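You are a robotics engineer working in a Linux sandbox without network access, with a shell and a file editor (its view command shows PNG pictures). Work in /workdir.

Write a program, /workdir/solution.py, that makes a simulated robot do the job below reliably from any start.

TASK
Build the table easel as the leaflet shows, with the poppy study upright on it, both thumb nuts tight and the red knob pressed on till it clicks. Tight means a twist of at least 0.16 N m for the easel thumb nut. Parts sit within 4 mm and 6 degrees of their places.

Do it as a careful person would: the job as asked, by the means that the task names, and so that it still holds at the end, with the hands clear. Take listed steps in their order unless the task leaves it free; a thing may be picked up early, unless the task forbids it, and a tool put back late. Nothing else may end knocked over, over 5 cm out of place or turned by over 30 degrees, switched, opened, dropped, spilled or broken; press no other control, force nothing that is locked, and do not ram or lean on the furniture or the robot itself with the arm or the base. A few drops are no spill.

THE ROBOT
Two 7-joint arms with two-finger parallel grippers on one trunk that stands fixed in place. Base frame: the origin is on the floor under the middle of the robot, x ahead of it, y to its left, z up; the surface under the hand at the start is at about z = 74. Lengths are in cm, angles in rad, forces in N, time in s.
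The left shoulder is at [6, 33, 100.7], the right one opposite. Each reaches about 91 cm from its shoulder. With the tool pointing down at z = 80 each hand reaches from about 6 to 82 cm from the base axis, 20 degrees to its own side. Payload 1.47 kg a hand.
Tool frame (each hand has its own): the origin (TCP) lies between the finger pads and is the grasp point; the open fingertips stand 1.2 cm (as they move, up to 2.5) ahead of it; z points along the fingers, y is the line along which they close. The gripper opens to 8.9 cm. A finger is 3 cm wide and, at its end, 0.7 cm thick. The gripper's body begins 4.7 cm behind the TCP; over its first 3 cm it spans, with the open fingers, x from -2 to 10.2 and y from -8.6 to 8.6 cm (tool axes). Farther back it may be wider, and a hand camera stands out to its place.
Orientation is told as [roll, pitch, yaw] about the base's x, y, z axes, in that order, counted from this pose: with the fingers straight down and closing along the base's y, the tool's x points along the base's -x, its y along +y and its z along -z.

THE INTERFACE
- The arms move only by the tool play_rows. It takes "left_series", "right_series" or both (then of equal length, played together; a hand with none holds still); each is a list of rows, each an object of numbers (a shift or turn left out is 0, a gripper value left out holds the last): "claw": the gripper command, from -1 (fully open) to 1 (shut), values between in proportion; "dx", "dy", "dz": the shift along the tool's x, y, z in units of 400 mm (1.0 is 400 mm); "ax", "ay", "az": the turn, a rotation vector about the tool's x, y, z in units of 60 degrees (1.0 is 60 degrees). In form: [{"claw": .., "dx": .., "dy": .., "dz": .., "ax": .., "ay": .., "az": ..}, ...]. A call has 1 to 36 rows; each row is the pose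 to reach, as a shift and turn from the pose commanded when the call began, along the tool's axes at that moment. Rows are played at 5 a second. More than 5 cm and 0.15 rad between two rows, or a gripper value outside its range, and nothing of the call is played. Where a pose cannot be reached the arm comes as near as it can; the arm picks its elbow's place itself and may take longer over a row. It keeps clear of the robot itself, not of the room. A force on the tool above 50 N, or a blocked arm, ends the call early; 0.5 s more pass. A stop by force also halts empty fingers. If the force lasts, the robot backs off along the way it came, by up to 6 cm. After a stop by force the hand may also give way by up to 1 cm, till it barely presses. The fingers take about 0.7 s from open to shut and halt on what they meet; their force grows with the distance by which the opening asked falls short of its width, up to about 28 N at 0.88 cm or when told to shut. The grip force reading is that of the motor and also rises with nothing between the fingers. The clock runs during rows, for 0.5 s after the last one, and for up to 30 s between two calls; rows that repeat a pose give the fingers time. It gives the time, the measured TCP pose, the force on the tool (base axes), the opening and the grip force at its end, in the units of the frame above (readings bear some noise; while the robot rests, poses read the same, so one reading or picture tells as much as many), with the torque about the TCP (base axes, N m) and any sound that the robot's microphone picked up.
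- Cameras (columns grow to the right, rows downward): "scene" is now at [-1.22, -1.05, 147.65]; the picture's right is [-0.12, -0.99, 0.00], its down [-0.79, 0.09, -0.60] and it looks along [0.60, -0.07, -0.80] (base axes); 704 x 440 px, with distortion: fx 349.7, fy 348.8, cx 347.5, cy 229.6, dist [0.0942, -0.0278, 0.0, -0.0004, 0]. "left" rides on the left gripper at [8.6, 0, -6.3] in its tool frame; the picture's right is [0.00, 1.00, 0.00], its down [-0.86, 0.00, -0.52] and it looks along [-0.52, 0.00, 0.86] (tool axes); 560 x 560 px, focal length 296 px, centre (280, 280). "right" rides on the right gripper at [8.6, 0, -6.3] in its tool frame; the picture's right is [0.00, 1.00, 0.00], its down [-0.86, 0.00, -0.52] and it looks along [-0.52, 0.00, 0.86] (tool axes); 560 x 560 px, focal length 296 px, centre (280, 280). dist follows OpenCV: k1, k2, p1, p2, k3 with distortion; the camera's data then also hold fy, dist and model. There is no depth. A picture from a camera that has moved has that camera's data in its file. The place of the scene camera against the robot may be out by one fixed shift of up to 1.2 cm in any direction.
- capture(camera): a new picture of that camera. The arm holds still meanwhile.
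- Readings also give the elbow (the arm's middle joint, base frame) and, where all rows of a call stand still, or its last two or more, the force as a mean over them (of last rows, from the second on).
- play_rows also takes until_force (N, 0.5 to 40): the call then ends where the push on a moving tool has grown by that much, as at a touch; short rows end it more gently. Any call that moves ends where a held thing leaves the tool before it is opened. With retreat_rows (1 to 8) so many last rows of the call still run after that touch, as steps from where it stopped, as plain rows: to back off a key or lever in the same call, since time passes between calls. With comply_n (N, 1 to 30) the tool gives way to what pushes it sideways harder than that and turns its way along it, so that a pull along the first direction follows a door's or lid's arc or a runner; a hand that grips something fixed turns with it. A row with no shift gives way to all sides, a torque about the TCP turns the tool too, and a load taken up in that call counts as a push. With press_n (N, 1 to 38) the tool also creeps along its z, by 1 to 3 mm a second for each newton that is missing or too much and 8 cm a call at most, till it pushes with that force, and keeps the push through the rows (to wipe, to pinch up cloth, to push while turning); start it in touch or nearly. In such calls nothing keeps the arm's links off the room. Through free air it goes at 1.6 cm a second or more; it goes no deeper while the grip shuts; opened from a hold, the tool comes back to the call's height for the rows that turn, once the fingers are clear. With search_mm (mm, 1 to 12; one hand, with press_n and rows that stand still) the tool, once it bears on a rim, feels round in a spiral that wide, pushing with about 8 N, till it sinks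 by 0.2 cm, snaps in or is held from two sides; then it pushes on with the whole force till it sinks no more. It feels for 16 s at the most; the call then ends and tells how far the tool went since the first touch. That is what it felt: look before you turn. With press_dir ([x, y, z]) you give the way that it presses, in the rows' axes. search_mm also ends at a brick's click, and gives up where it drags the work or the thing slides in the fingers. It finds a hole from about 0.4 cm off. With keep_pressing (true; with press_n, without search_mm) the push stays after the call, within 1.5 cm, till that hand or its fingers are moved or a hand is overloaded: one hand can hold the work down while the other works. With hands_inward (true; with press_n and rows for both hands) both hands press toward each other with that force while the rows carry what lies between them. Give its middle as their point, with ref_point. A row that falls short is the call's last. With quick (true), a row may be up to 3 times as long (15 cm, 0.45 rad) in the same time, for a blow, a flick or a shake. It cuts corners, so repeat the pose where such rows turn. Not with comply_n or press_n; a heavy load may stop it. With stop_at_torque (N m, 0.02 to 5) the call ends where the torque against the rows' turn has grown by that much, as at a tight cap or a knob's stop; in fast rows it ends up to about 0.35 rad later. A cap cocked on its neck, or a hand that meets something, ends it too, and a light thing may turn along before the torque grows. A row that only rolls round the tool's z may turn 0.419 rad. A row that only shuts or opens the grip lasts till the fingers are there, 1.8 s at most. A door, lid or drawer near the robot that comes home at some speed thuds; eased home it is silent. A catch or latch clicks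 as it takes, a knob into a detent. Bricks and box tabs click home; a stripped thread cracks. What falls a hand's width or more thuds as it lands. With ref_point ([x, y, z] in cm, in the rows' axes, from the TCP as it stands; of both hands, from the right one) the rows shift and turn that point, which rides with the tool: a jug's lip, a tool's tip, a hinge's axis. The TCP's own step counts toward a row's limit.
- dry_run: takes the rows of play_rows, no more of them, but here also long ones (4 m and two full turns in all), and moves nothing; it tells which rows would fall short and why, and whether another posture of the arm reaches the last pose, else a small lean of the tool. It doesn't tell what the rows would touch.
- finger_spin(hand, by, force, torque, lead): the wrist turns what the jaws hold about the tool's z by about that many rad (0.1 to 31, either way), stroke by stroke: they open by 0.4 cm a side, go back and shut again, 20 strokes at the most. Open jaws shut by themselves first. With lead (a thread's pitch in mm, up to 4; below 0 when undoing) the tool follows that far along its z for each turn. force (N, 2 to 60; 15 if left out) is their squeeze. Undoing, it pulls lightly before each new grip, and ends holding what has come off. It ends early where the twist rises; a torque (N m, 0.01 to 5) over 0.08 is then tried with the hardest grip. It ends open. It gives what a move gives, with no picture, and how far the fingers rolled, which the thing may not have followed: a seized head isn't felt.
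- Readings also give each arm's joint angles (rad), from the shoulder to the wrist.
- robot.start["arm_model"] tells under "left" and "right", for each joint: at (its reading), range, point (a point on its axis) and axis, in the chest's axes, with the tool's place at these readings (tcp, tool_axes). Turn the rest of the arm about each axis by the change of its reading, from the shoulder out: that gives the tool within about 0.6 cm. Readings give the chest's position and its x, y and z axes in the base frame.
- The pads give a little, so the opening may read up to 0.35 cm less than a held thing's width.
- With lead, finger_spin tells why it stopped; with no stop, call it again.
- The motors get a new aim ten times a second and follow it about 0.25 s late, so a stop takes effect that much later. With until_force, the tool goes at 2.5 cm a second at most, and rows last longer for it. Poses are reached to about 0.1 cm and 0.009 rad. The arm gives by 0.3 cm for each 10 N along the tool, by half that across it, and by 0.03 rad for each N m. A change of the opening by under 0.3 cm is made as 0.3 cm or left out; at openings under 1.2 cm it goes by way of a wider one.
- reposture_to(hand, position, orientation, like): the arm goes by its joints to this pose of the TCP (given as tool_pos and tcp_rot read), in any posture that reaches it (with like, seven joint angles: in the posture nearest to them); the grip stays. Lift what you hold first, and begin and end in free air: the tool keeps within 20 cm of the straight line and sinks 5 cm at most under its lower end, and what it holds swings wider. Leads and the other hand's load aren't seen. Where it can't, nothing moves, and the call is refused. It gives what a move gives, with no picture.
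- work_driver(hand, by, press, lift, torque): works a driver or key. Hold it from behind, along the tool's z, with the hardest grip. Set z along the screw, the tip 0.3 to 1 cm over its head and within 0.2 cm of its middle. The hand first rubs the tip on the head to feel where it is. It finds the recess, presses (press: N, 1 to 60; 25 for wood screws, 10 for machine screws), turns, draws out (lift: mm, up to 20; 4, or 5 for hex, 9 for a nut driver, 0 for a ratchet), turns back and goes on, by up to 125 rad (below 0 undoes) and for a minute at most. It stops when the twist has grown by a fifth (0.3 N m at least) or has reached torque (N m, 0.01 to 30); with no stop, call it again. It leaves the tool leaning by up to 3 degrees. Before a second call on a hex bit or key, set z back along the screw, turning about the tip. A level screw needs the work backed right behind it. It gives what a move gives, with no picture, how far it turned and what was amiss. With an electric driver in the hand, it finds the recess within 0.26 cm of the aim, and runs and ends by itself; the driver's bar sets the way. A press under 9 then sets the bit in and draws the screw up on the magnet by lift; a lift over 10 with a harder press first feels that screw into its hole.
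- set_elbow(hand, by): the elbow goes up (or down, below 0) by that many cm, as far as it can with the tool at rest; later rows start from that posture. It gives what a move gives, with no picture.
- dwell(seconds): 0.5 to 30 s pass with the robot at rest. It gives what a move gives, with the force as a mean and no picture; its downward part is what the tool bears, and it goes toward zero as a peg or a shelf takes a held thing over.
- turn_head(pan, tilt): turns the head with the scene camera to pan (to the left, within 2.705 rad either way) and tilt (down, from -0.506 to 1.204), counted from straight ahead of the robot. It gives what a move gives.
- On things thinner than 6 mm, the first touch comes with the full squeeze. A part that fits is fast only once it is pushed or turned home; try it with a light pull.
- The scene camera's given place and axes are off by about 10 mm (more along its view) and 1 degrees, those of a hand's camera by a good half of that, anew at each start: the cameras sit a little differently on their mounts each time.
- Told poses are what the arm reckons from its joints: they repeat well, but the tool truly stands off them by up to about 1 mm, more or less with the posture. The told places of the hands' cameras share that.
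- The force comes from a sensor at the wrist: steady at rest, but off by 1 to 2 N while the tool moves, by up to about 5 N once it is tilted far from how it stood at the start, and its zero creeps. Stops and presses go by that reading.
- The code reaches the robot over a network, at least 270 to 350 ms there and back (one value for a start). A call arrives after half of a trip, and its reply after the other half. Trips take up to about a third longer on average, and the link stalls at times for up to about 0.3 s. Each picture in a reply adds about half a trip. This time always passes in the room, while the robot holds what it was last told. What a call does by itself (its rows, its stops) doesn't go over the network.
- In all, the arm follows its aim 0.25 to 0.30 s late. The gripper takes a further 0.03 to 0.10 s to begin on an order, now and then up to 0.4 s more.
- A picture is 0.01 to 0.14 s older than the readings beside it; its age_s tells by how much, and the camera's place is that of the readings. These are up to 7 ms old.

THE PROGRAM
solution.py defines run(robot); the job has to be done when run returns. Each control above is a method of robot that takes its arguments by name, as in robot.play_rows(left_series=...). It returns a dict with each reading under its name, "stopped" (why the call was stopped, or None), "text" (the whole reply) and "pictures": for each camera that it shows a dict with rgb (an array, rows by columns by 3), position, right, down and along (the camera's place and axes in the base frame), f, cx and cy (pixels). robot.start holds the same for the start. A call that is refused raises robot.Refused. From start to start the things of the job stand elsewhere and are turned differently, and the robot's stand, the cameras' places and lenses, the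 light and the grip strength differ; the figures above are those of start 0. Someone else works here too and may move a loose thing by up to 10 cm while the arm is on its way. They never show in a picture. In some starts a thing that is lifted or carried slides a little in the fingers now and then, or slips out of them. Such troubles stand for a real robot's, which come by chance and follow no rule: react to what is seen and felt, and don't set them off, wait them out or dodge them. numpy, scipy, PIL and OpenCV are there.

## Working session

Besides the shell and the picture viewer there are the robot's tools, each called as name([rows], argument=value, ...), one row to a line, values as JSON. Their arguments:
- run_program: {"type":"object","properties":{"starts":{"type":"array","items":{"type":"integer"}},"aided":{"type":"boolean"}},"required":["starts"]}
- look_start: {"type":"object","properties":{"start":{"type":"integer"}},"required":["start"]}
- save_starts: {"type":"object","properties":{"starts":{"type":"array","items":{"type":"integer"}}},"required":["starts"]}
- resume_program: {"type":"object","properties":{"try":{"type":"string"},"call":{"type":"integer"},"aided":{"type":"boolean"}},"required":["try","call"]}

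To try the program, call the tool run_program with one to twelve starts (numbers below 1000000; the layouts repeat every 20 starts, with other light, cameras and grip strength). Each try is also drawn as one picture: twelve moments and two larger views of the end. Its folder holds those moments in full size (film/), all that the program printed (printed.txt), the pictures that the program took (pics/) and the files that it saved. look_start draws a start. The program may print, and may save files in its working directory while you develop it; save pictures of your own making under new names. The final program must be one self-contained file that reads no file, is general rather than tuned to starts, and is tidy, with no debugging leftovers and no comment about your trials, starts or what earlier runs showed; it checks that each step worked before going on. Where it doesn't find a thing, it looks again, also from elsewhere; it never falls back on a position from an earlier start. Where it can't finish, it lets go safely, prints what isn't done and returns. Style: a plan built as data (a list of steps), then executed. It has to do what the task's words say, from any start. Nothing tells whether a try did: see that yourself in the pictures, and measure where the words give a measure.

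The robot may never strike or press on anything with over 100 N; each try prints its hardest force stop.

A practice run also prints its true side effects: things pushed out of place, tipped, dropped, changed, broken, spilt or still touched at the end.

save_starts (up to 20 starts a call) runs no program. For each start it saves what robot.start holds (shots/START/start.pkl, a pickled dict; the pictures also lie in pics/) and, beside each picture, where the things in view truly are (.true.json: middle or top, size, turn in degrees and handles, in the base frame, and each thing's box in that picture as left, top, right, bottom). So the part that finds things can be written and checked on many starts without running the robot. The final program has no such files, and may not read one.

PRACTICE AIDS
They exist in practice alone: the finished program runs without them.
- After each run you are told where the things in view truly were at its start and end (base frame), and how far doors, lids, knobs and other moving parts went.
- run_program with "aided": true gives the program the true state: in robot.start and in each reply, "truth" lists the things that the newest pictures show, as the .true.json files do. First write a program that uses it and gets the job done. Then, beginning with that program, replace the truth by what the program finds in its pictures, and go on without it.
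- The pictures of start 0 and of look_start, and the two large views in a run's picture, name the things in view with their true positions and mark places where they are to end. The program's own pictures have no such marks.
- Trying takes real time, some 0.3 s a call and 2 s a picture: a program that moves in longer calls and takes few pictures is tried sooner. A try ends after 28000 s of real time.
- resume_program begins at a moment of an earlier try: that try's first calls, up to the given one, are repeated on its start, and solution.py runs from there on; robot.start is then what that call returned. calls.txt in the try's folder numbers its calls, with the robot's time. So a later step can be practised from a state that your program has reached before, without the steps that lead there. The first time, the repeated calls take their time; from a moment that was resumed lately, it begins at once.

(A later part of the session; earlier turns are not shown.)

run_program(starts=[118,124,125,126,127,128,129,130,131,132,133,134], aided=false)

```text
start 118: the program ran to its end; ended at 1488 s after 711 calls; force stops 0; side effects: none; picture: runs/028_start118/film.png
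truly, at the start (base frame, cm): easel base middle [60.7, -6.0, 75.4], turned -76.0 degrees; easel upright middle [50.4, 31.2, 74.8], turned -96.0 degrees; easel brace middle [52.9, 11.1, 76.4], turned -57.0 degrees; shelf pin middle [41.9, -21.8, 76.0], turned -108.0 degrees; steel washer middle [39.5, -29.1, 75.6], turned -108.0 degrees; easel upright middle [42.9, 24.8, 74.8], turned -101.0 degrees; easel brace middle [71.1, 9.5, 76.4], turned -87.0 degrees; shelf pin middle [40.7, -25.4, 76.0], turned -108.0 degrees; steel washer middle [38.3, -32.7, 75.6], turned -108.0 degrees; easel ledge middle [42.1, -3.3, 75.1], turned -97.0 degrees; easel mast middle [50.2, 15.4, 74.5], turned -90.0 degrees; easel cross rail middle [34.5, 9.3, 74.6], turned -89.0 degrees; poppy study board middle [59.9, -28.2, 81.5], turned -67.0 degrees; top clamp middle [58.8, 39.4, 74.9], turned 5.0 degrees; small water pot middle [59.5, -44.1, 76.5], turned 48.0 degrees; brush beaker middle [46.1, -44.2, 77.1], turned -104.0 degrees
truly, at the end (base frame, cm): easel base middle [59.2, -6.9, 75.4], turned -20.0 degrees; easel brace middle [67.9, -4.9, 77.2], turned -20.0 degrees; easel upright middle [52.8, -2.5, 84.6], turned -21.0 degrees; easel brace middle [53.8, 0.3, 77.2], turned -20.0 degrees; shelf pin middle [52.8, -2.4, 80.4], turned -24.0 degrees; easel ledge middle [59.5, -5.9, 81.8], turned -20.0 degrees; easel mast middle [59.9, -5.0, 87.0], turned 161.0 degrees; easel cross rail middle [59.9, -5.1, 92.6], turned -19.0 degrees; poppy study board middle [59.2, -6.9, 88.9], turned -20.0 degrees; top clamp middle [59.8, -5.5, 96.0], turned -19.0 degrees; small water pot middle [50.9, -9.2, 77.3], turned -169.0 degrees; brush beaker middle [64.1, -13.9, 77.9], turned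 139.0 degrees; easel thumb nut middle [66.9, -7.6, 94.1], turned 91.0 degrees; easel thumb nut middle [52.8, -2.5, 94.1], turned 174.0 degrees; mast knob middle [59.9, -5.0, 99.6], turned -162.0 degrees; green tube middle [40.7, 45.1, 74.8], turned 8.0 degrees
The easel is built.

start 124: the program ran to its end; ended at 1565 s after 717 calls; force stops 0; side effects: none; picture: runs/028_start124/film.png
truly, at the start (base frame, cm): easel base middle [71.3, -14.5, 75.4], turned -91.0 degrees; easel upright middle [59.1, 26.8, 74.8], turned -86.0 degrees; easel brace middle [60.2, 6.4, 76.4], turned -90.0 degrees; shelf pin middle [57.5, -21.2, 76.0], turned -97.0 degrees; steel washer middle [56.6, -28.8, 75.6], turned -97.0 degrees; easel upright middle [53.8, 20.1, 74.8], turned -103.0 degrees; easel brace middle [70.2, 8.3, 76.4], turned -88.0 degrees; shelf pin middle [57.1, -25.0, 76.0], turned -97.0 degrees; steel washer middle [56.2, -32.5, 75.6], turned -97.0 degrees; easel ledge middle [57.0, -7.0, 75.1], turned -85.0 degrees; easel mast middle [61.9, 13.0, 74.5], turned -86.0 degrees; easel cross rail middle [47.2, -1.2, 74.6], turned -81.0 degrees; poppy study board middle [74.5, -36.1, 81.5], turned -99.0 degrees; top clamp middle [86.0, 16.4, 74.9], turned 169.0 degrees; small water pot middle [65.1, -55.3, 76.5], turned -170.0 degrees; brush beaker middle [52.4, -39.8, 77.1], turned -9.0 degrees
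truly, at the end (base frame, cm): easel base middle [59.2, -7.4, 75.4], turned -20.0 degrees; easel upright middle [66.9, -8.1, 84.6], turned 159.0 degrees; easel brace middle [67.9, -5.3, 77.2], turned -20.0 degrees; shelf pin middle [66.9, -8.1, 80.4], turned -21.0 degrees; steel washer middle [66.9, -8.1, 93.3], turned -62.0 degrees; easel upright middle [52.8, -3.0, 84.6], turned 159.0 degrees; easel brace middle [53.8, -0.3, 77.2], turned -20.0 degrees; shelf pin middle [52.8, -3.1, 80.4], turned -19.0 degrees; steel washer middle [52.8, -3.1, 93.3], turned -87.0 degrees; easel ledge middle [59.5, -6.5, 81.8], turned -20.0 degrees; easel mast middle [59.9, -5.6, 87.0], turned 161.0 degrees; easel cross rail middle [59.8, -5.6, 92.6], turned -19.0 degrees; poppy study board middle [59.2, -7.4, 88.9], turned -19.0 degrees; top clamp middle [59.7, -6.1, 96.1], turned -19.0 degrees; small water pot middle [51.0, -9.7, 77.3], turned 36.0 degrees; brush beaker middle [64.1, -14.5, 77.9], turned 4.0 degrees
The easel is built.

start 125: the program ran to its end; ended at 1521 s after 697 calls; force stops 0; side effects: none; picture: runs/028_start125/film.png
truly, at the start (base frame, cm): easel base middle [51.8, -8.9, 75.4], turned -65.0 degrees; easel upright middle [41.7, 33.2, 74.8], turned -77.0 degrees; easel brace middle [42.3, 8.7, 76.4], turned -92.0 degrees; shelf pin middle [29.9, -15.2, 76.0], turned -86.0 degrees; steel washer middle [30.4, -22.7, 75.6], turned -86.0 degrees; easel upright middle [34.0, 25.6, 74.8], turned -104.0 degrees; easel brace middle [59.5, 8.3, 76.4], turned -115.0 degrees; shelf pin middle [30.1, -18.9, 76.0], turned -86.0 degrees; steel washer middle [30.7, -26.5, 75.6], turned -86.0 degrees; easel ledge middle [34.5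, 5.3, 75.1], turned -92.0 degrees; easel mast middle [39.0, 19.4, 74.5], turned -91.0 degrees; easel cross rail middle [25.9, 2.4, 74.6], turned -84.0 degrees; poppy study board middle [48.0, -33.4, 81.5], turned -122.0 degrees; top clamp middle [59.7, 31.0, 74.9], turned -50.0 degrees; small water pot middle [27.4, -38.2, 76.5], turned -22.0 degrees; brush beaker middle [20.9, -22.0, 77.1], turned -47.0 degrees
truly, at the end (base frame, cm): easel base middle [54.9, -3.8, 75.4], turned 7.0 degrees; easel upright middle [62.1, -0.9, 84.6], turned -175.0 degrees; easel brace middle [61.8, 2.0, 77.2], turned 7.0 degrees; easel upright middle [47.2, -2.7, 84.6], turned -175.0 degrees; easel brace middle [46.9, 0.2, 77.2], turned 7.0 degrees; steel washer middle [47.2, -2.7, 93.3], turned -64.0 degrees; easel ledge middle [54.8, -2.8, 81.8], turned 7.0 degrees; easel mast middle [54.7, -1.8, 87.0], turned -173.0 degrees; easel cross rail middle [54.7, -1.9, 92.6], turned -173.0 degrees; poppy study board middle [54.9, -3.7, 89.0], turned 7.0 degrees; top clamp middle [54.9, -2.3, 96.1], turned 7.0 degrees; small water pot middle [48.6, -9.6, 77.3], turned -17.0 degrees; brush beaker middle [62.5, -8.0, 77.9], turned 141.0 degrees; easel thumb nut middle [47.2, -2.7, 94.1], turned -129.0 degrees; easel thumb nut middle [62.1, -0.9, 94.1], turned 159.0 degrees; mast knob middle [54.8, -1.8, 99.6], turned 48.0 degrees
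The easel is built.

start 126: the program ran to its end; ended at 1447 s after 665 calls; force stops 0; side effects: none; picture: runs/028_start126/film.png
truly, at the start (base frame, cm): easel base middle [62.0, -4.9, 75.4], turned -77.0 degrees; easel upright middle [47.6, 28.9, 74.8], turned -93.0 degrees; easel brace middle [61.7, 15.0, 76.4], turned -107.0 degrees; shelf pin middle [39.9, -16.3, 76.0], turned -66.0 degrees; steel washer middle [43.1, -23.2, 75.6], turned -66.0 degrees; easel upright middle [47.5, 24.3, 74.8], turned -91.0 degrees; easel brace middle [61.5, 10.8, 76.4], turned -88.0 degrees; shelf pin middle [41.5, -19.7, 76.0], turned -66.0 degrees; steel washer middle [44.6, -26.7, 75.6], turned -66.0 degrees; easel ledge middle [44.1, 4.1, 75.1], turned -85.0 degrees; easel mast middle [45.7, 17.4, 74.5], turned -92.0 degrees; easel cross rail middle [35.3, 0.9, 74.6], turned -91.0 degrees; poppy study board middle [59.5, -28.0, 81.5], turned -89.0 degrees; top clamp middle [61.5, 26.5, 74.9], turned 76.0 degrees; small water pot middle [61.9, -45.8, 76.5], turned -111.0 degrees; brush beaker middle [49.7, -48.0, 77.1], turned 25.0 degrees
truly, at the end (base frame, cm): easel base middle [54.4, -7.3, 75.4], turned 14.0 degrees; easel upright middle [46.6, -7.2, 84.6], turned -168.0 degrees; easel brace middle [60.5, -0.8, 77.2], turned 14.0 degrees; easel upright middle [61.2, -3.6, 84.6], turned -167.0 degrees; easel brace middle [46.0, -4.3, 77.2], turned 14.0 degrees; shelf pin middle [46.6, -7.0, 80.4], turned 13.0 degrees; easel ledge middle [54.2, -6.3, 81.8], turned 14.0 degrees; easel mast middle [54.0, -5.4, 87.0], turned -166.0 degrees; easel cross rail middle [54.0, -5.4, 92.6], turned -166.0 degrees; poppy study board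 middle [54.4, -7.3, 88.9], turned 14.0 degrees; top clamp middle [54.2, -5.9, 96.1], turned 14.0 degrees; small water pot middle [48.9, -13.8, 77.3], turned -99.0 degrees; brush beaker middle [62.4, -10.5, 77.9], turned 52.0 degrees; easel thumb nut middle [61.2, -3.6, 94.1], turned 88.0 degrees; easel thumb nut middle [46.6, -7.2, 94.1], turned -115.0 degrees; mast knob middle [54.0, -5.3, 99.6], turned -98.0 degrees
The easel is built.

start 127: the program ran to its end; ended at 1411 s after 659 calls; force stops 0; side effects: none; picture: runs/028_start127/film.png
truly, at the start (base frame, cm): easel base middle [59.3, -10.6, 75.4], turned -97.0 degrees; easel upright middle [54.2, 28.1, 74.8], turned -63.0 degrees; easel brace middle [54.4, 4.3, 76.4], turned -103.0 degrees; shelf pin middle [45.0, -18.1, 76.0], turned -94.0 degrees; steel washer middle [44.5, -25.7, 75.6], turned -94.0 degrees; easel upright middle [43.5, 17.6, 74.8], turned -94.0 degrees; easel brace middle [69.7, 8.3, 76.4], turned -106.0 degrees; shelf pin middle [44.7, -21.9, 76.0], turned -94.0 degrees; steel washer middle [44.2, -29.5, 75.6], turned -94.0 degrees; easel ledge middle [42.0, -1.2, 75.1], turned -85.0 degrees; easel mast middle [51.6, 12.2, 74.5], turned -93.0 degrees; easel cross rail middle [34.1, -3.0, 74.6], turned -87.0 degrees; poppy study board middle [62.2, -36.7, 81.5], turned -98.0 degrees; top clamp middle [83.8, 4.7, 74.9], turned -104.0 degrees; small water pot middle [46.6, -36.8, 76.5], turned -31.0 degrees; brush beaker middle [44.7, -46.3, 77.1], turned -44.0 degrees
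truly, at the end (base frame, cm): easel base middle [49.3, -4.3, 75.4], turned 7.0 degrees; easel upright middle [41.6, -3.2, 84.6], turned -174.0 degrees; easel brace middle [56.2, 1.5, 77.2], turned 7.0 degrees; shelf pin middle [41.6, -3.3, 80.4], turned 7.0 degrees; easel upright middle [56.5, -1.4, 84.6], turned 5.0 degrees; easel brace middle [41.3, -0.3, 77.2], turned 7.0 degrees; shelf pin middle [56.5, -1.4, 80.4], turned 7.0 degrees; easel ledge middle [49.2, -3.3, 81.8], turned 7.0 degrees; easel mast middle [49.1, -2.3, 87.0], turned -173.0 degrees; easel cross rail middle [49.0, -2.4, 92.6], turned 7.0 degrees; poppy study board middle [49.3, -4.3, 88.9], turned 7.0 degrees; top clamp middle [49.2, -2.8, 96.0], turned 7.0 degrees; small water pot middle [43.0, -10.1, 77.3], turned -158.0 degrees; brush beaker middle [56.9, -8.4, 77.9], turned -56.0 degrees; easel thumb nut middle [41.7, -3.2, 94.1], turned -92.0 degrees; easel thumb nut middle [56.5, -1.4, 94.1], turned -123.0 degrees
The easel is built.

start 128: the program ran to its end; ended at 1271 s after 571 calls; force stops 0; side effects: none; picture: runs/028_start128/film.png
truly, at the start (base frame, cm): easel base middle [59.0, -10.1, 75.4], turned -83.0 degrees; easel upright middle [44.7, 27.4, 74.8], turned -90.0 degrees; easel brace middle [51.9, 6.7, 76.4], turned -126.0 degrees; shelf pin middle [41.8, -17.4, 76.0], turned -83.0 degrees; steel washer middle [42.7, -24.9, 75.6], turned -83.0 degrees; easel upright middle [52.8, 19.7, 74.8], turned -102.0 degrees; easel brace middle [62.1, 5.8, 76.4], turned -70.0 degrees; shelf pin middle [42.2, -21.2, 76.0], turned -83.0 degrees; steel washer middle [43.1, -28.7, 75.6], turned -83.0 degrees; easel ledge middle [38.9, 0.0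, 75.1], turned 72.0 degrees; easel mast middle [50.0, 13.0, 74.5], turned -90.0 degrees; easel cross rail middle [34.1, -29.4, 74.6], turned -99.0 degrees; poppy study board middle [64.8, -40.0, 81.5], turned -111.0 degrees; top clamp middle [66.5, 25.0, 74.9], turned 84.0 degrees; small water pot middle [49.3, -45.3, 76.5], turned -28.0 degrees; brush beaker middle [50.8, -35.9, 77.1], turned 172.0 degrees
truly, at the end (base frame, cm): easel base middle [54.2, -7.5, 75.4], turned -21.0 degrees; easel brace middle [62.9, -5.6, 77.2], turned -21.0 degrees; shelf pin middle [47.9, -3.0, 80.4], turned -24.0 degrees; easel upright middle [47.9, -3.0, 84.6], turned 158.0 degrees; easel brace middle [48.9, -0.3, 77.2], turned -21.0 degrees; shelf pin middle [61.9, -8.2, 80.4], turned -24.0 degrees; easel ledge middle [54.5, -6.6, 81.8], turned -21.0 degrees; easel mast middle [54.9, -5.7, 87.0], turned 159.0 degrees; easel cross rail middle [54.8, -5.6, 92.6], turned -21.0 degrees; poppy study board middle [54.2, -7.5, 88.9], turned -21.0 degrees; top clamp middle [54.7, -6.2, 96.1], turned -21.0 degrees; small water pot middle [45.8, -9.7, 77.3], turned -48.0 degrees; brush beaker middle [59.0, -14.7, 77.9], turned -177.0 degrees; easel thumb nut middle [61.9, -8.4, 94.1], turned 147.0 degrees; easel thumb nut middle [47.9, -3.1, 94.1], turned -77.0 degrees; mast knob middle [54.9, -5.6, 99.6], turned -133.0 degrees
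The easel is built.

start 129: the program ran to its end; ended at 1388 s after 643 calls; force stops 0; side effects: none; picture: runs/028_start129/film.png
truly, at the start (base frame, cm): easel base middle [70.8, -2.4, 75.4], turned -15.0 degrees; easel upright middle [63.8, 30.9, 74.8], turned -91.0 degrees; easel brace middle [63.7, 10.5, 76.4], turned -94.0 degrees; shelf pin middle [48.8, -16.4, 76.0], turned -90.0 degrees; steel washer middle [48.8, -24.0, 75.6], turned -90.0 degrees; easel upright middle [63.3, 24.4, 74.8], turned -95.0 degrees; easel brace middle [72.3, 10.6, 76.4], turned -95.0 degrees; shelf pin middle [48.8, -20.2, 76.0], turned -90.0 degrees; steel washer middle [48.8, -27.8, 75.6], turned -90.0 degrees; easel ledge middle [53.8, 0.5, 75.1], turned -90.0 degrees; easel mast middle [62.8, 14.6, 74.5], turned -88.0 degrees; easel cross rail middle [47.1, 2.4, 74.6], turned -85.0 degrees; poppy study board middle [66.0, -31.9, 81.5], turned -66.0 degrees; top clamp middle [88.8, 19.6, 74.9], turned -10.0 degrees; small water pot middle [56.4, -44.6, 76.5], turned -166.0 degrees; brush beaker middle [56.0, -36.4, 77.1], turned 39.0 degrees
truly, at the end (base frame, cm): easel base middle [54.2, -4.1, 75.4], turned -18.0 degrees; easel upright middle [47.7, 0.0, 84.6], turned 161.0 degrees; easel brace middle [62.9, -1.7, 77.2], turned -18.0 degrees; shelf pin middle [61.9, -4.6, 80.4], turned -19.0 degrees; steel washer middle [47.6, 0.0, 93.3], turned -86.0 degrees; easel upright middle [61.9, -4.5, 84.6], turned 161.0 degrees; easel brace middle [48.6, 2.8, 77.2], turned -18.0 degrees; shelf pin middle [47.7, 0.2, 80.4], turned -18.0 degrees; steel washer middle [61.9, -4.5, 93.3], turned -130.0 degrees; easel ledge middle [54.5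, -3.2, 81.8], turned -18.0 degrees; easel mast middle [54.8, -2.2, 87.0], turned 163.0 degrees; easel cross rail middle [54.8, -2.2, 92.6], turned -17.0 degrees; poppy study board middle [54.2, -4.1, 88.9], turned -17.0 degrees; top clamp middle [54.7, -2.7, 96.0], turned -17.0 degrees; small water pot middle [46.1, -6.8, 77.3], turned 175.0 degrees; brush beaker middle [59.4, -11.0, 77.9], turned 55.0 degrees
The easel is built.

start 130: the program ran to its end; ended at 1384 s after 623 calls; force stops 0; side effects: none; picture: runs/028_start130/film.png
truly, at the start (base frame, cm): easel base middle [63.2, -8.7, 75.4], turned -79.0 degrees; easel upright middle [46.7, 31.5, 74.8], turned -83.0 degrees; easel brace middle [53.2, 8.7, 76.4], turned -70.0 degrees; shelf pin middle [43.6, -15.3, 76.0], turned -96.0 degrees; steel washer middle [42.8, -22.9, 75.6], turned -96.0 degrees; easel upright middle [49.9, 23.9, 74.8], turned -81.0 degrees; easel brace middle [68.9, 10.4, 76.4], turned -108.0 degrees; shelf pin middle [43.2, -19.1, 76.0], turned -96.0 degrees; steel washer middle [42.4, -26.6, 75.6], turned -96.0 degrees; easel ledge middle [43.2, 2.7, 75.1], turned -94.0 degrees; easel mast middle [49.6, 17.0, 74.5], turned -83.0 degrees; easel cross rail middle [33.4, 17.4, 74.6], turned 88.0 degrees; poppy study board middle [61.4, -30.3, 81.5], turned -87.0 degrees; top clamp middle [70.5, 16.2, 74.9], turned -8.0 degrees; small water pot middle [52.8, -33.7, 76.5], turned -154.0 degrees; brush beaker middle [53.1, -44.6, 77.1], turned 32.0 degrees
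truly, at the end (base frame, cm): easel base middle [59.2, -6.7, 75.4], turned -23.0 degrees; easel upright middle [66.9, -7.8, 84.6], turned -24.0 degrees; easel brace middle [68.1, -5.2, 77.2], turned -23.0 degrees; shelf pin middle [66.9, -7.8, 80.4], turned -26.0 degrees; easel upright middle [53.1, -1.9, 84.6], turned 156.0 degrees; easel brace middle [54.2, 0.8, 77.2], turned -23.0 degrees; shelf pin middle [53.1, -2.0, 80.4], turned -30.0 degrees; easel ledge middle [59.6, -5.8, 81.8], turned -23.0 degrees; easel mast middle [60.0, -4.9, 87.0], turned 157.0 degrees; easel cross rail middle [59.9, -4.9, 92.6], turned 157.0 degrees; poppy study board middle [59.3, -6.7, 88.9], turned -23.0 degrees; top clamp middle [59.8, -5.4, 96.1], turned -23.0 degrees; small water pot middle [50.9, -8.5, 77.3], turned 3.0 degrees; brush beaker middle [63.7, -14.1, 77.9], turned -88.0 degrees; easel thumb nut middle [53.1, -2.0, 94.1], turned -156.0 degrees; easel thumb nut middle [66.8, -7.8, 94.1], turned 121.0 degrees
The easel is built.

start 131: the program ran to its end; ended at 1308 s after 587 calls; force stops 0; side effects: none; picture: runs/028_start131/film.png
truly, at the start (base frame, cm): easel base middle [56.5, -4.7, 75.4], turned 78.0 degrees; easel upright middle [47.1, 29.2, 74.8], turned -100.0 degrees; easel brace middle [47.8, 13.9, 76.4], turned -106.0 degrees; shelf pin middle [33.3, -24.3, 76.0], turned -77.0 degrees; steel washer middle [35.0, -31.7, 75.6], turned -77.0 degrees; easel upright middle [42.7, 24.3, 74.8], turned -90.0 degrees; easel brace middle [56.8, 13.7, 76.4], turned -97.0 degrees; shelf pin middle [34.1, -28.0, 76.0], turned -77.0 degrees; steel washer middle [35.9, -35.4, 75.6], turned -77.0 degrees; easel ledge middle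 [40.5, 2.8, 75.1], turned -94.0 degrees; easel mast middle [45.8, 19.6, 74.5], turned -94.0 degrees; easel cross rail middle [32.4, 6.2, 74.6], turned -79.0 degrees; poppy study board middle [63.8, -35.6, 81.5], turned -81.0 degrees; top clamp middle [63.5, 13.4, 74.9], turned -64.0 degrees; small water pot middle [55.9, -24.6, 76.5], turned -90.0 degrees; brush beaker middle [54.0, -34.8, 77.1], turned 147.0 degrees
truly, at the end (base frame, cm): easel base middle [56.4, -2.8, 75.4], turned 4.0 degrees; easel brace middle [63.5, 2.7, 77.2], turned 4.0 degrees; easel upright middle [48.8, -1.4, 84.6], turned -177.0 degrees; easel brace middle [48.6, 1.6, 77.2], turned 4.0 degrees; easel ledge middle [56.3, -1.8, 81.8], turned 4.0 degrees; easel mast middle [56.3, -0.8, 87.0], turned 5.0 degrees; easel cross rail middle [56.2, -0.8, 92.6], turned -175.0 degrees; poppy study board middle [56.5, -2.8, 88.9], turned 5.0 degrees; top clamp middle [56.4, -1.3, 96.0], turned 5.0 degrees; small water pot middle [49.8, -8.3, 77.3], turned -84.0 degrees; brush beaker middle [63.8, -7.2, 77.9], turned 139.0 degrees; easel thumb nut middle [48.9, -1.4, 94.1], turned -170.0 degrees; easel thumb nut middle [63.7, -0.2, 94.1], turned 64.0 degrees; mast knob middle [56.3, -0.8, 99.6], turned -82.0 degrees; green tube middle [35.7, 45.1, 74.8], turned 8.0 degrees; yellow putty middle [47.3, 44.5, 74.8], turned -82.0 degrees
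The easel is built.

start 132: the program ran to its end; ended at 1564 s after 718 calls; force stops 0; side effects: none; picture: runs/028_start132/film.png
truly, at the start (base frame, cm): easel base middle [49.6, -8.5, 75.4], turned 86.0 degrees; easel upright middle [32.7, 29.0, 74.8], turned -95.0 degrees; easel brace middle [52.1, 15.1, 76.4], turned -82.0 degrees; shelf pin middle [29.2, -17.0, 76.0], turned -87.0 degrees; steel washer middle [29.5, -24.6, 75.6], turned -87.0 degrees; easel upright middle [37.3, 22.7, 74.8], turned -91.0 degrees; easel brace middle [53.8, 8.5, 76.4], turned -121.0 degrees; shelf pin middle [29.4, -20.8, 76.0], turned -87.0 degrees; steel washer middle [29.7, -28.4, 75.6], turned -87.0 degrees; easel ledge middle [33.8, 3.6, 75.1], turned 73.0 degrees; easel mast middle [34.2, 18.1, 74.5], turned -88.0 degrees; easel cross rail middle [23.3, -1.8, 74.6], turned 92.0 degrees; poppy study board middle [41.5, -31.4, 81.5], turned -106.0 degrees; top clamp middle [59.4, 24.7, 74.9], turned 22.0 degrees; small water pot middle [25.4, -36.6, 76.5], turned -60.0 degrees; brush beaker middle [54.0, -30.6, 77.1], turned 163.0 degrees
truly, at the end (base frame, cm): easel base middle [48.9, -10.2, 75.4], turned 20.0 degrees; easel upright middle [41.2, -10.9, 84.6], turned -161.0 degrees; easel brace middle [40.1, -8.1, 77.2], turned 20.0 degrees; shelf pin middle [55.1, -5.4, 80.4], turned -161.0 degrees; easel upright middle [55.2, -5.7, 84.6], turned 19.0 degrees; easel brace middle [54.2, -3.0, 77.2], turned 20.0 degrees; shelf pin middle [41.1, -10.8, 80.4], turned 22.0 degrees; easel ledge middle [48.5, -9.2, 81.8], turned 20.0 degrees; easel mast middle [48.2, -8.3, 87.0], turned 20.0 degrees; easel cross rail middle [48.2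, -8.3, 92.6], turned -159.0 degrees; poppy study board middle [48.6, -10.2, 88.9], turned 21.0 degrees; top clamp middle [48.5, -8.8, 96.1], turned 20.0 degrees; small water pot middle [44.0, -17.3, 77.3], turned -61.0 degrees; easel thumb nut middle [55.2, -5.7, 94.1], turned 54.0 degrees; easel thumb nut middle [41.2, -10.9, 94.1], turned 64.0 degrees; mast knob middle [48.2, -8.3, 99.6], turned 177.0 degrees
The easel is built.

start 133: the program ran to its end; ended at 1303 s after 602 calls; force stops 0; side effects: none; picture: runs/028_start133/film.png
truly, at the start (base frame, cm): easel base middle [52.3, -10.3, 75.4], turned -86.0 degrees; easel upright middle [39.3, 32.3, 74.8], turned -87.0 degrees; easel brace middle [46.5, 4.6, 76.4], turned -97.0 degrees; shelf pin middle [37.4, -15.9, 76.0], turned -119.0 degrees; steel washer middle [33.7, -22.5, 75.6], turned -119.0 degrees; easel upright middle [42.0, 25.0, 74.8], turned -82.0 degrees; easel brace middle [53.0, 6.3, 76.4], turned -101.0 degrees; shelf pin middle [35.6, -19.2, 76.0], turned -119.0 degrees; steel washer middle [31.9, -25.8, 75.6], turned -119.0 degrees; easel ledge middle [37.7, 1.5, 75.1], turned -91.0 degrees; easel mast middle [47.3, 19.0, 74.5], turned -88.0 degrees; easel cross rail middle [32.1, 5.7, 74.6], turned 89.0 degrees; poppy study board middle [63.6, -34.0, 81.5], turned -96.0 degrees; top clamp middle [65.7, 26.0, 74.9], turned 101.0 degrees; small water pot middle [30.4, -8.6, 76.5], turned 80.0 degrees; brush beaker middle [35.2, -42.6, 77.1], turned -167.0 degrees
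truly, at the end (base frame, cm): easel base middle [51.5, -6.7, 75.4], turned -12.0 degrees; easel upright middle [44.5, -3.2, 84.6], turned 167.0 degrees; easel brace middle [59.8, -3.4, 77.2], turned -12.0 degrees; shelf pin middle [59.2, -6.2, 80.4], turned -12.0 degrees; steel washer middle [59.2, -6.2, 93.3], turned -102.0 degrees; easel upright middle [59.2, -6.2, 84.6], turned 168.0 degrees; easel brace middle [45.1, -0.4, 77.2], turned -12.0 degrees; shelf pin middle [44.5, -3.1, 80.4], turned -12.0 degrees; steel washer middle [44.4, -3.2, 93.3], turned -80.0 degrees; easel ledge middle [51.7, -5.7, 81.8], turned -11.0 degrees; easel mast middle [51.8, -4.7, 87.0], turned 169.0 degrees; easel cross rail middle [51.8, -4.7, 92.6], turned 169.0 degrees; poppy study board middle [51.4, -6.6, 88.9], turned -11.0 degrees; top clamp middle [51.8, -5.2, 96.0], turned -11.0 degrees; small water pot middle [43.6, -10.1, 77.3], turned 22.0 degrees; brush beaker middle [57.4, -13.0, 77.9], turned -149.0 degrees
The easel is built.

start 134: the program ran to its end; ended at 1444 s after 656 calls; force stops 0; side effects: none; picture: runs/028_start134/film.png
truly, at the start (base frame, cm): easel base middle [70.8, -5.5, 75.4], turned 80.0 degrees; easel upright middle [56.7, 28.6, 74.8], turned -80.0 degrees; easel brace middle [63.4, 10.1, 76.4], turned -72.0 degrees; shelf pin middle [48.7, -13.8, 76.0], turned -108.0 degrees; steel washer middle [46.3, -21.1, 75.6], turned -108.0 degrees; easel upright middle [58.3, 23.6, 74.8], turned -90.0 degrees; easel brace middle [78.1, 11.2, 76.4], turned -89.0 degrees; shelf pin middle [47.5, -17.4, 76.0], turned -108.0 degrees; steel washer middle [45.2, -24.7, 75.6], turned -108.0 degrees; easel ledge middle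 [53.5, 4.2, 75.1], turned -97.0 degrees; easel mast middle [62.0, 18.8, 74.5], turned -84.0 degrees; easel cross rail middle [45.7, 4.3, 74.6], turned -91.0 degrees; poppy study board middle [60.9, -30.5, 81.5], turned -107.0 degrees; top clamp middle [68.1, 38.0, 74.9], turned 177.0 degrees; small water pot middle [51.7, -44.0, 76.5], turned -168.0 degrees; brush beaker middle [78.0, -32.2, 77.1], turned 12.0 degrees
truly, at the end (base frame, cm): easel base middle [53.5, 2.1, 75.4], turned 17.0 degrees; easel upright middle [60.1, 6.2, 84.6], turned -164.0 degrees; easel brace middle [59.2, 9.0, 77.2], turned 17.0 degrees; easel upright middle [45.8, 1.7, 84.6], turned -163.0 degrees; easel brace middle [44.9, 4.5, 77.2], turned 17.0 degrees; shelf pin middle [45.8, 1.6, 80.4], turned 17.0 degrees; easel ledge middle [53.2, 3.0, 81.8], turned 17.0 degrees; easel mast middle [53.0, 4.0, 87.0], turned -162.0 degrees; easel cross rail middle [53.0, 4.0, 92.6], turned -162.0 degrees; poppy study board middle [53.5, 2.1, 88.9], turned 18.0 degrees; top clamp middle [53.2, 3.5, 96.0], turned 18.0 degrees; small water pot middle [48.4, -4.8, 77.3], turned -150.0 degrees; brush beaker middle [61.8, -0.6, 77.9], turned 54.0 degrees; easel thumb nut middle [45.8, 1.7, 94.1], turned -171.0 degrees; easel thumb nut middle [60.1, 6.2, 94.1], turned 57.0 degrees; mast knob middle [53.0, 4.1, 99.6], turned 40.0 degrees
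The easel is built.
```

```bash
cd /workdir; cat endview.py; ls runs/028_start124 runs/028_start124/film; for s in 118 124 125 126 127 128 129 130 131 132 133 134; do echo "$s: $(cat runs/028_start$s/printed.txt | tr '\n' ' ')"; done; python3 endview.py 028_start118 028_start124 028_start125 028_start126 028_start127 028_start128; cp v/s.png v/s_a.png; python3 endview.py 028_start129 028_start130 028_start131 028_start132 028_start133 028_start134; cp v/s.png v/s_b.png; head -30 runs/028_start124/calls.txt
```

```text
"""zoomed last film frame of each run round the easel, from the true base position"""
from dev import *
ims=[];lab=[]
for r in sys.argv[1:]:
    f=sorted(glob.glob(f'runs/{r}/film/*.png'))[-1]; im=cv2.imread(f)
    # the red knob and pot are the reddest things near the middle of the picture
    h,w=im.shape[:2]; c=im[int(h*.27):int(h*.68),int(w*.33):int(w*.66)]
    ims.append(cv2.resize((255*(c/255.)**.75).astype(np.uint8),None,fx=2.1*704/w,fy=2.1*704/w,interpolation=cv2.INTER_CUBIC)); lab.append(r)
tile(ims,'v/s.png',2000,lab)
runs/028_start124:
calls.txt
film
film.png
pics
printed.txt
solution.py

runs/028_start124/film:
00_0s.png
01_64s.png
02_117s.png
03_171s.png
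04_244s.png
05_342s.png
06_532s.png
07_733s.png
08_922s.png
09_1111s.png
10_1385s.png
11_1565s.png
118: The easel is built. 
124: The easel is built. 
125: The easel is built. 
126: The easel is built. 
127: The easel is built. 
128: The easel is built. 
129: The easel is built. 
130: The easel is built. 
131: The easel is built. 
132: The easel is built. 
133: The easel is built. 
134: The easel is built. 
1 1.5 s reposture_to
2 1.9 s capture
3 8.8 s reposture_to
4 9.2 s capture
5 12.4 s reposture_to
6 12.8 s capture
7 20.0 s reposture_to
8 20.4 s capture
9 27.0 s reposture_to
10 27.4 s capture
11 30.9 s reposture_to
12 31.3 s capture
13 34.9 s reposture_to
14 35.3 s capture
15 38.1 s reposture_to
16 39.9 s reposture_to
17 42.6 s reposture_to
18 43.0 s capture
19 64.2 s reposture_to
20 64.5 s capture
21 67.2 s play_rows
22 70.3 s play_rows
23 70.7 s capture
24 72.8 s play_rows
25 74.7 s play_rows
26 75.0 s capture
27 78.2 s reposture_to
28 79.4 s reposture_to
29 79.8 s capture
30 81.3 s play_rows
```

View /workdir/v/s_a.png

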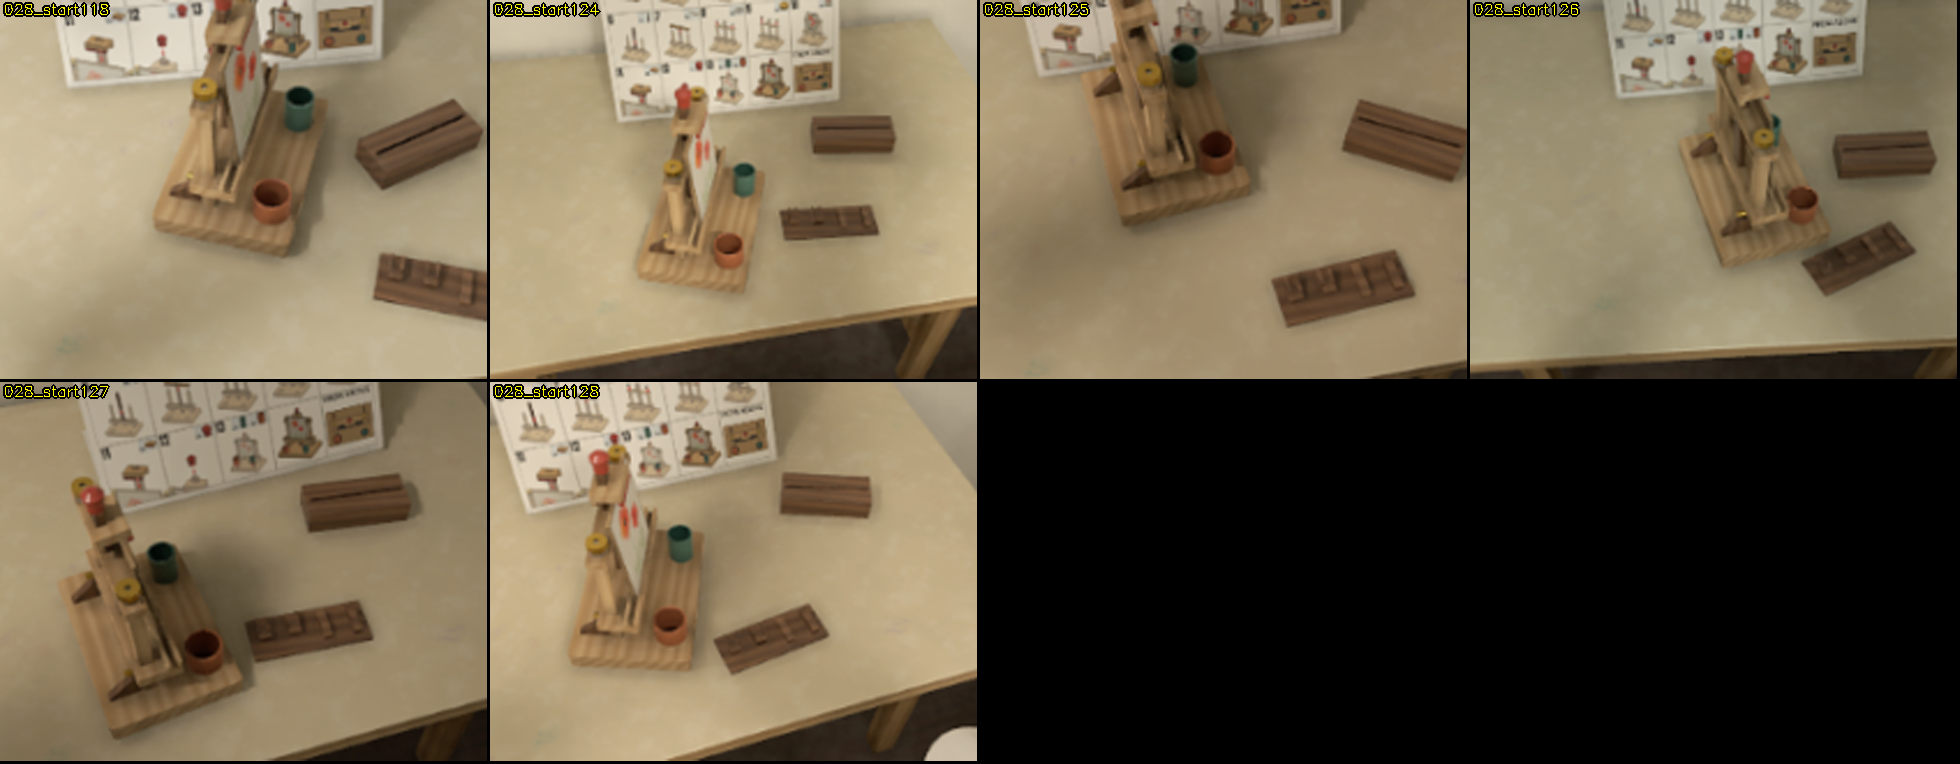

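View /workdir/v/s_b.png

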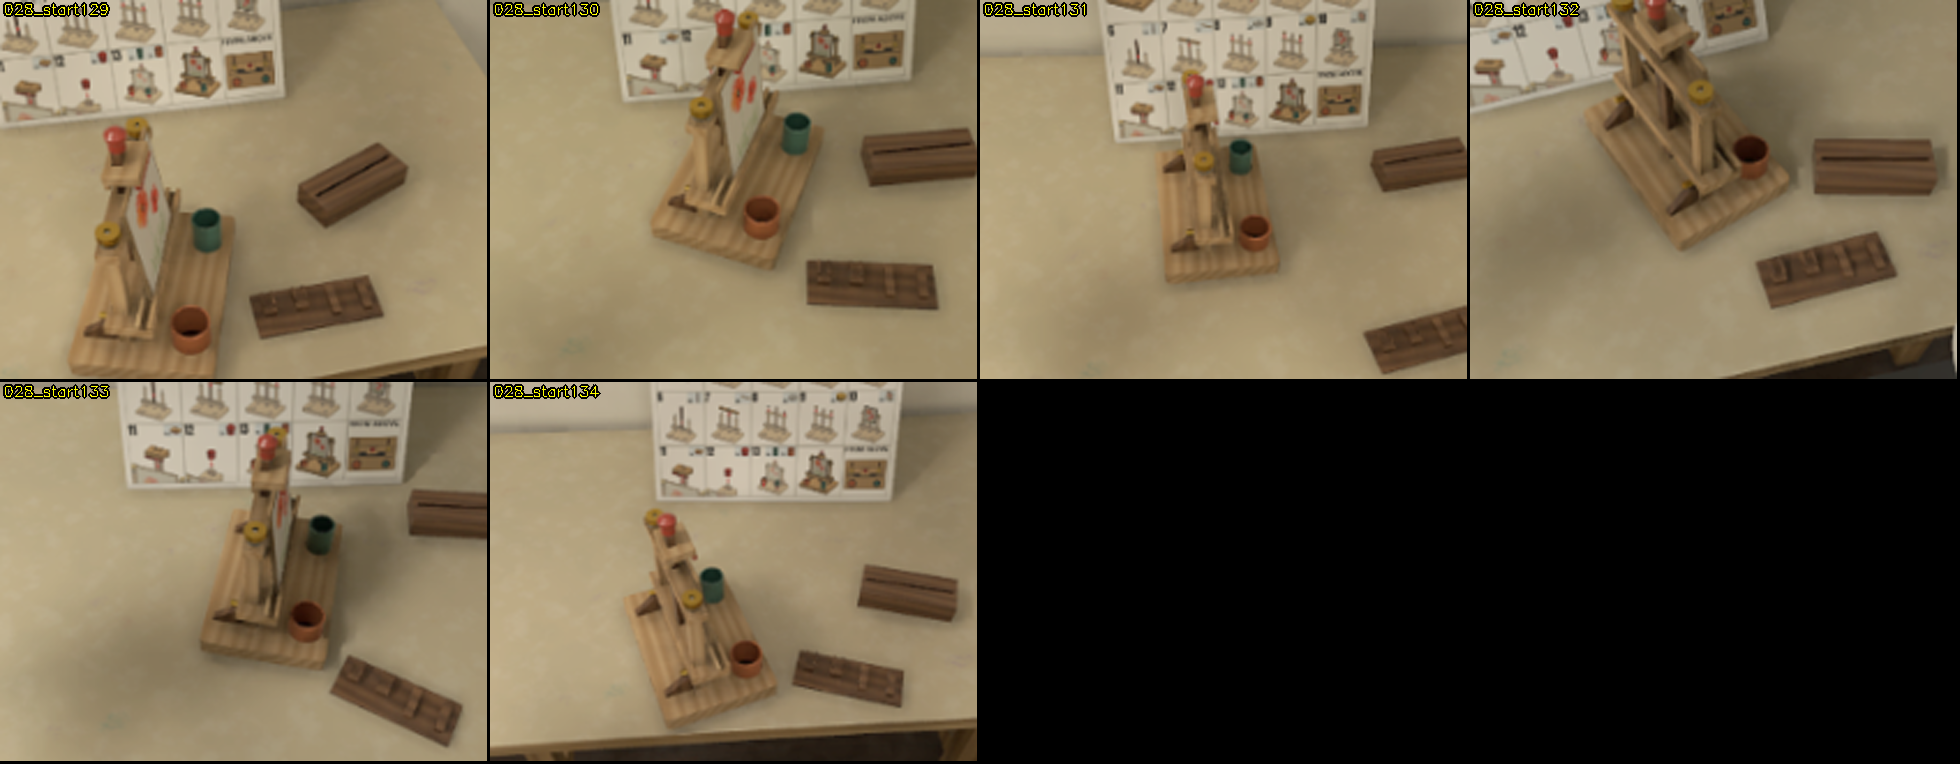

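```bash
cd /workdir; ls runs/028_start130/pics | head -5; ls runs/028_start130/pics | wc -l; ls runs/028_start130/pics | grep -c true; grep -n -i "pin" src/b_shapes.py src/f_parts.py src/j_build.py src/i_handle.py | grep -v -i "spin\|keepin\|steppin\|slippin\|grippin\|mappin" 
```

```text
000_left.json
000_left.png
000_right.json
000_right.png
000_scene.json
434
0
src/f_parts.py:100:def pin_shape():
src/f_parts.py:321:    Kind("pin", pin_shape(), "brass", (
src/f_parts.py:328:               tray=[("pin", shift(-5.7, 0, 2)), ("pin", shift(-1.9, 0, 2)),
src/j_build.py:36:def pin_step(side, x, face, otherwise=None):
src/j_build.py:37:    """A pin that goes into an upright from the front (face -1) or from the back (face 1)."""
src/j_build.py:38:    return Step(f"{side} pin", "pin", shift(x, 2, FOOT + 5.6) @ HALF_TURN[face > 0],
src/j_build.py:49:    *(pin_step(side, x, -1, pin_step(side, x, 1)) for side, x in SIDES),
```

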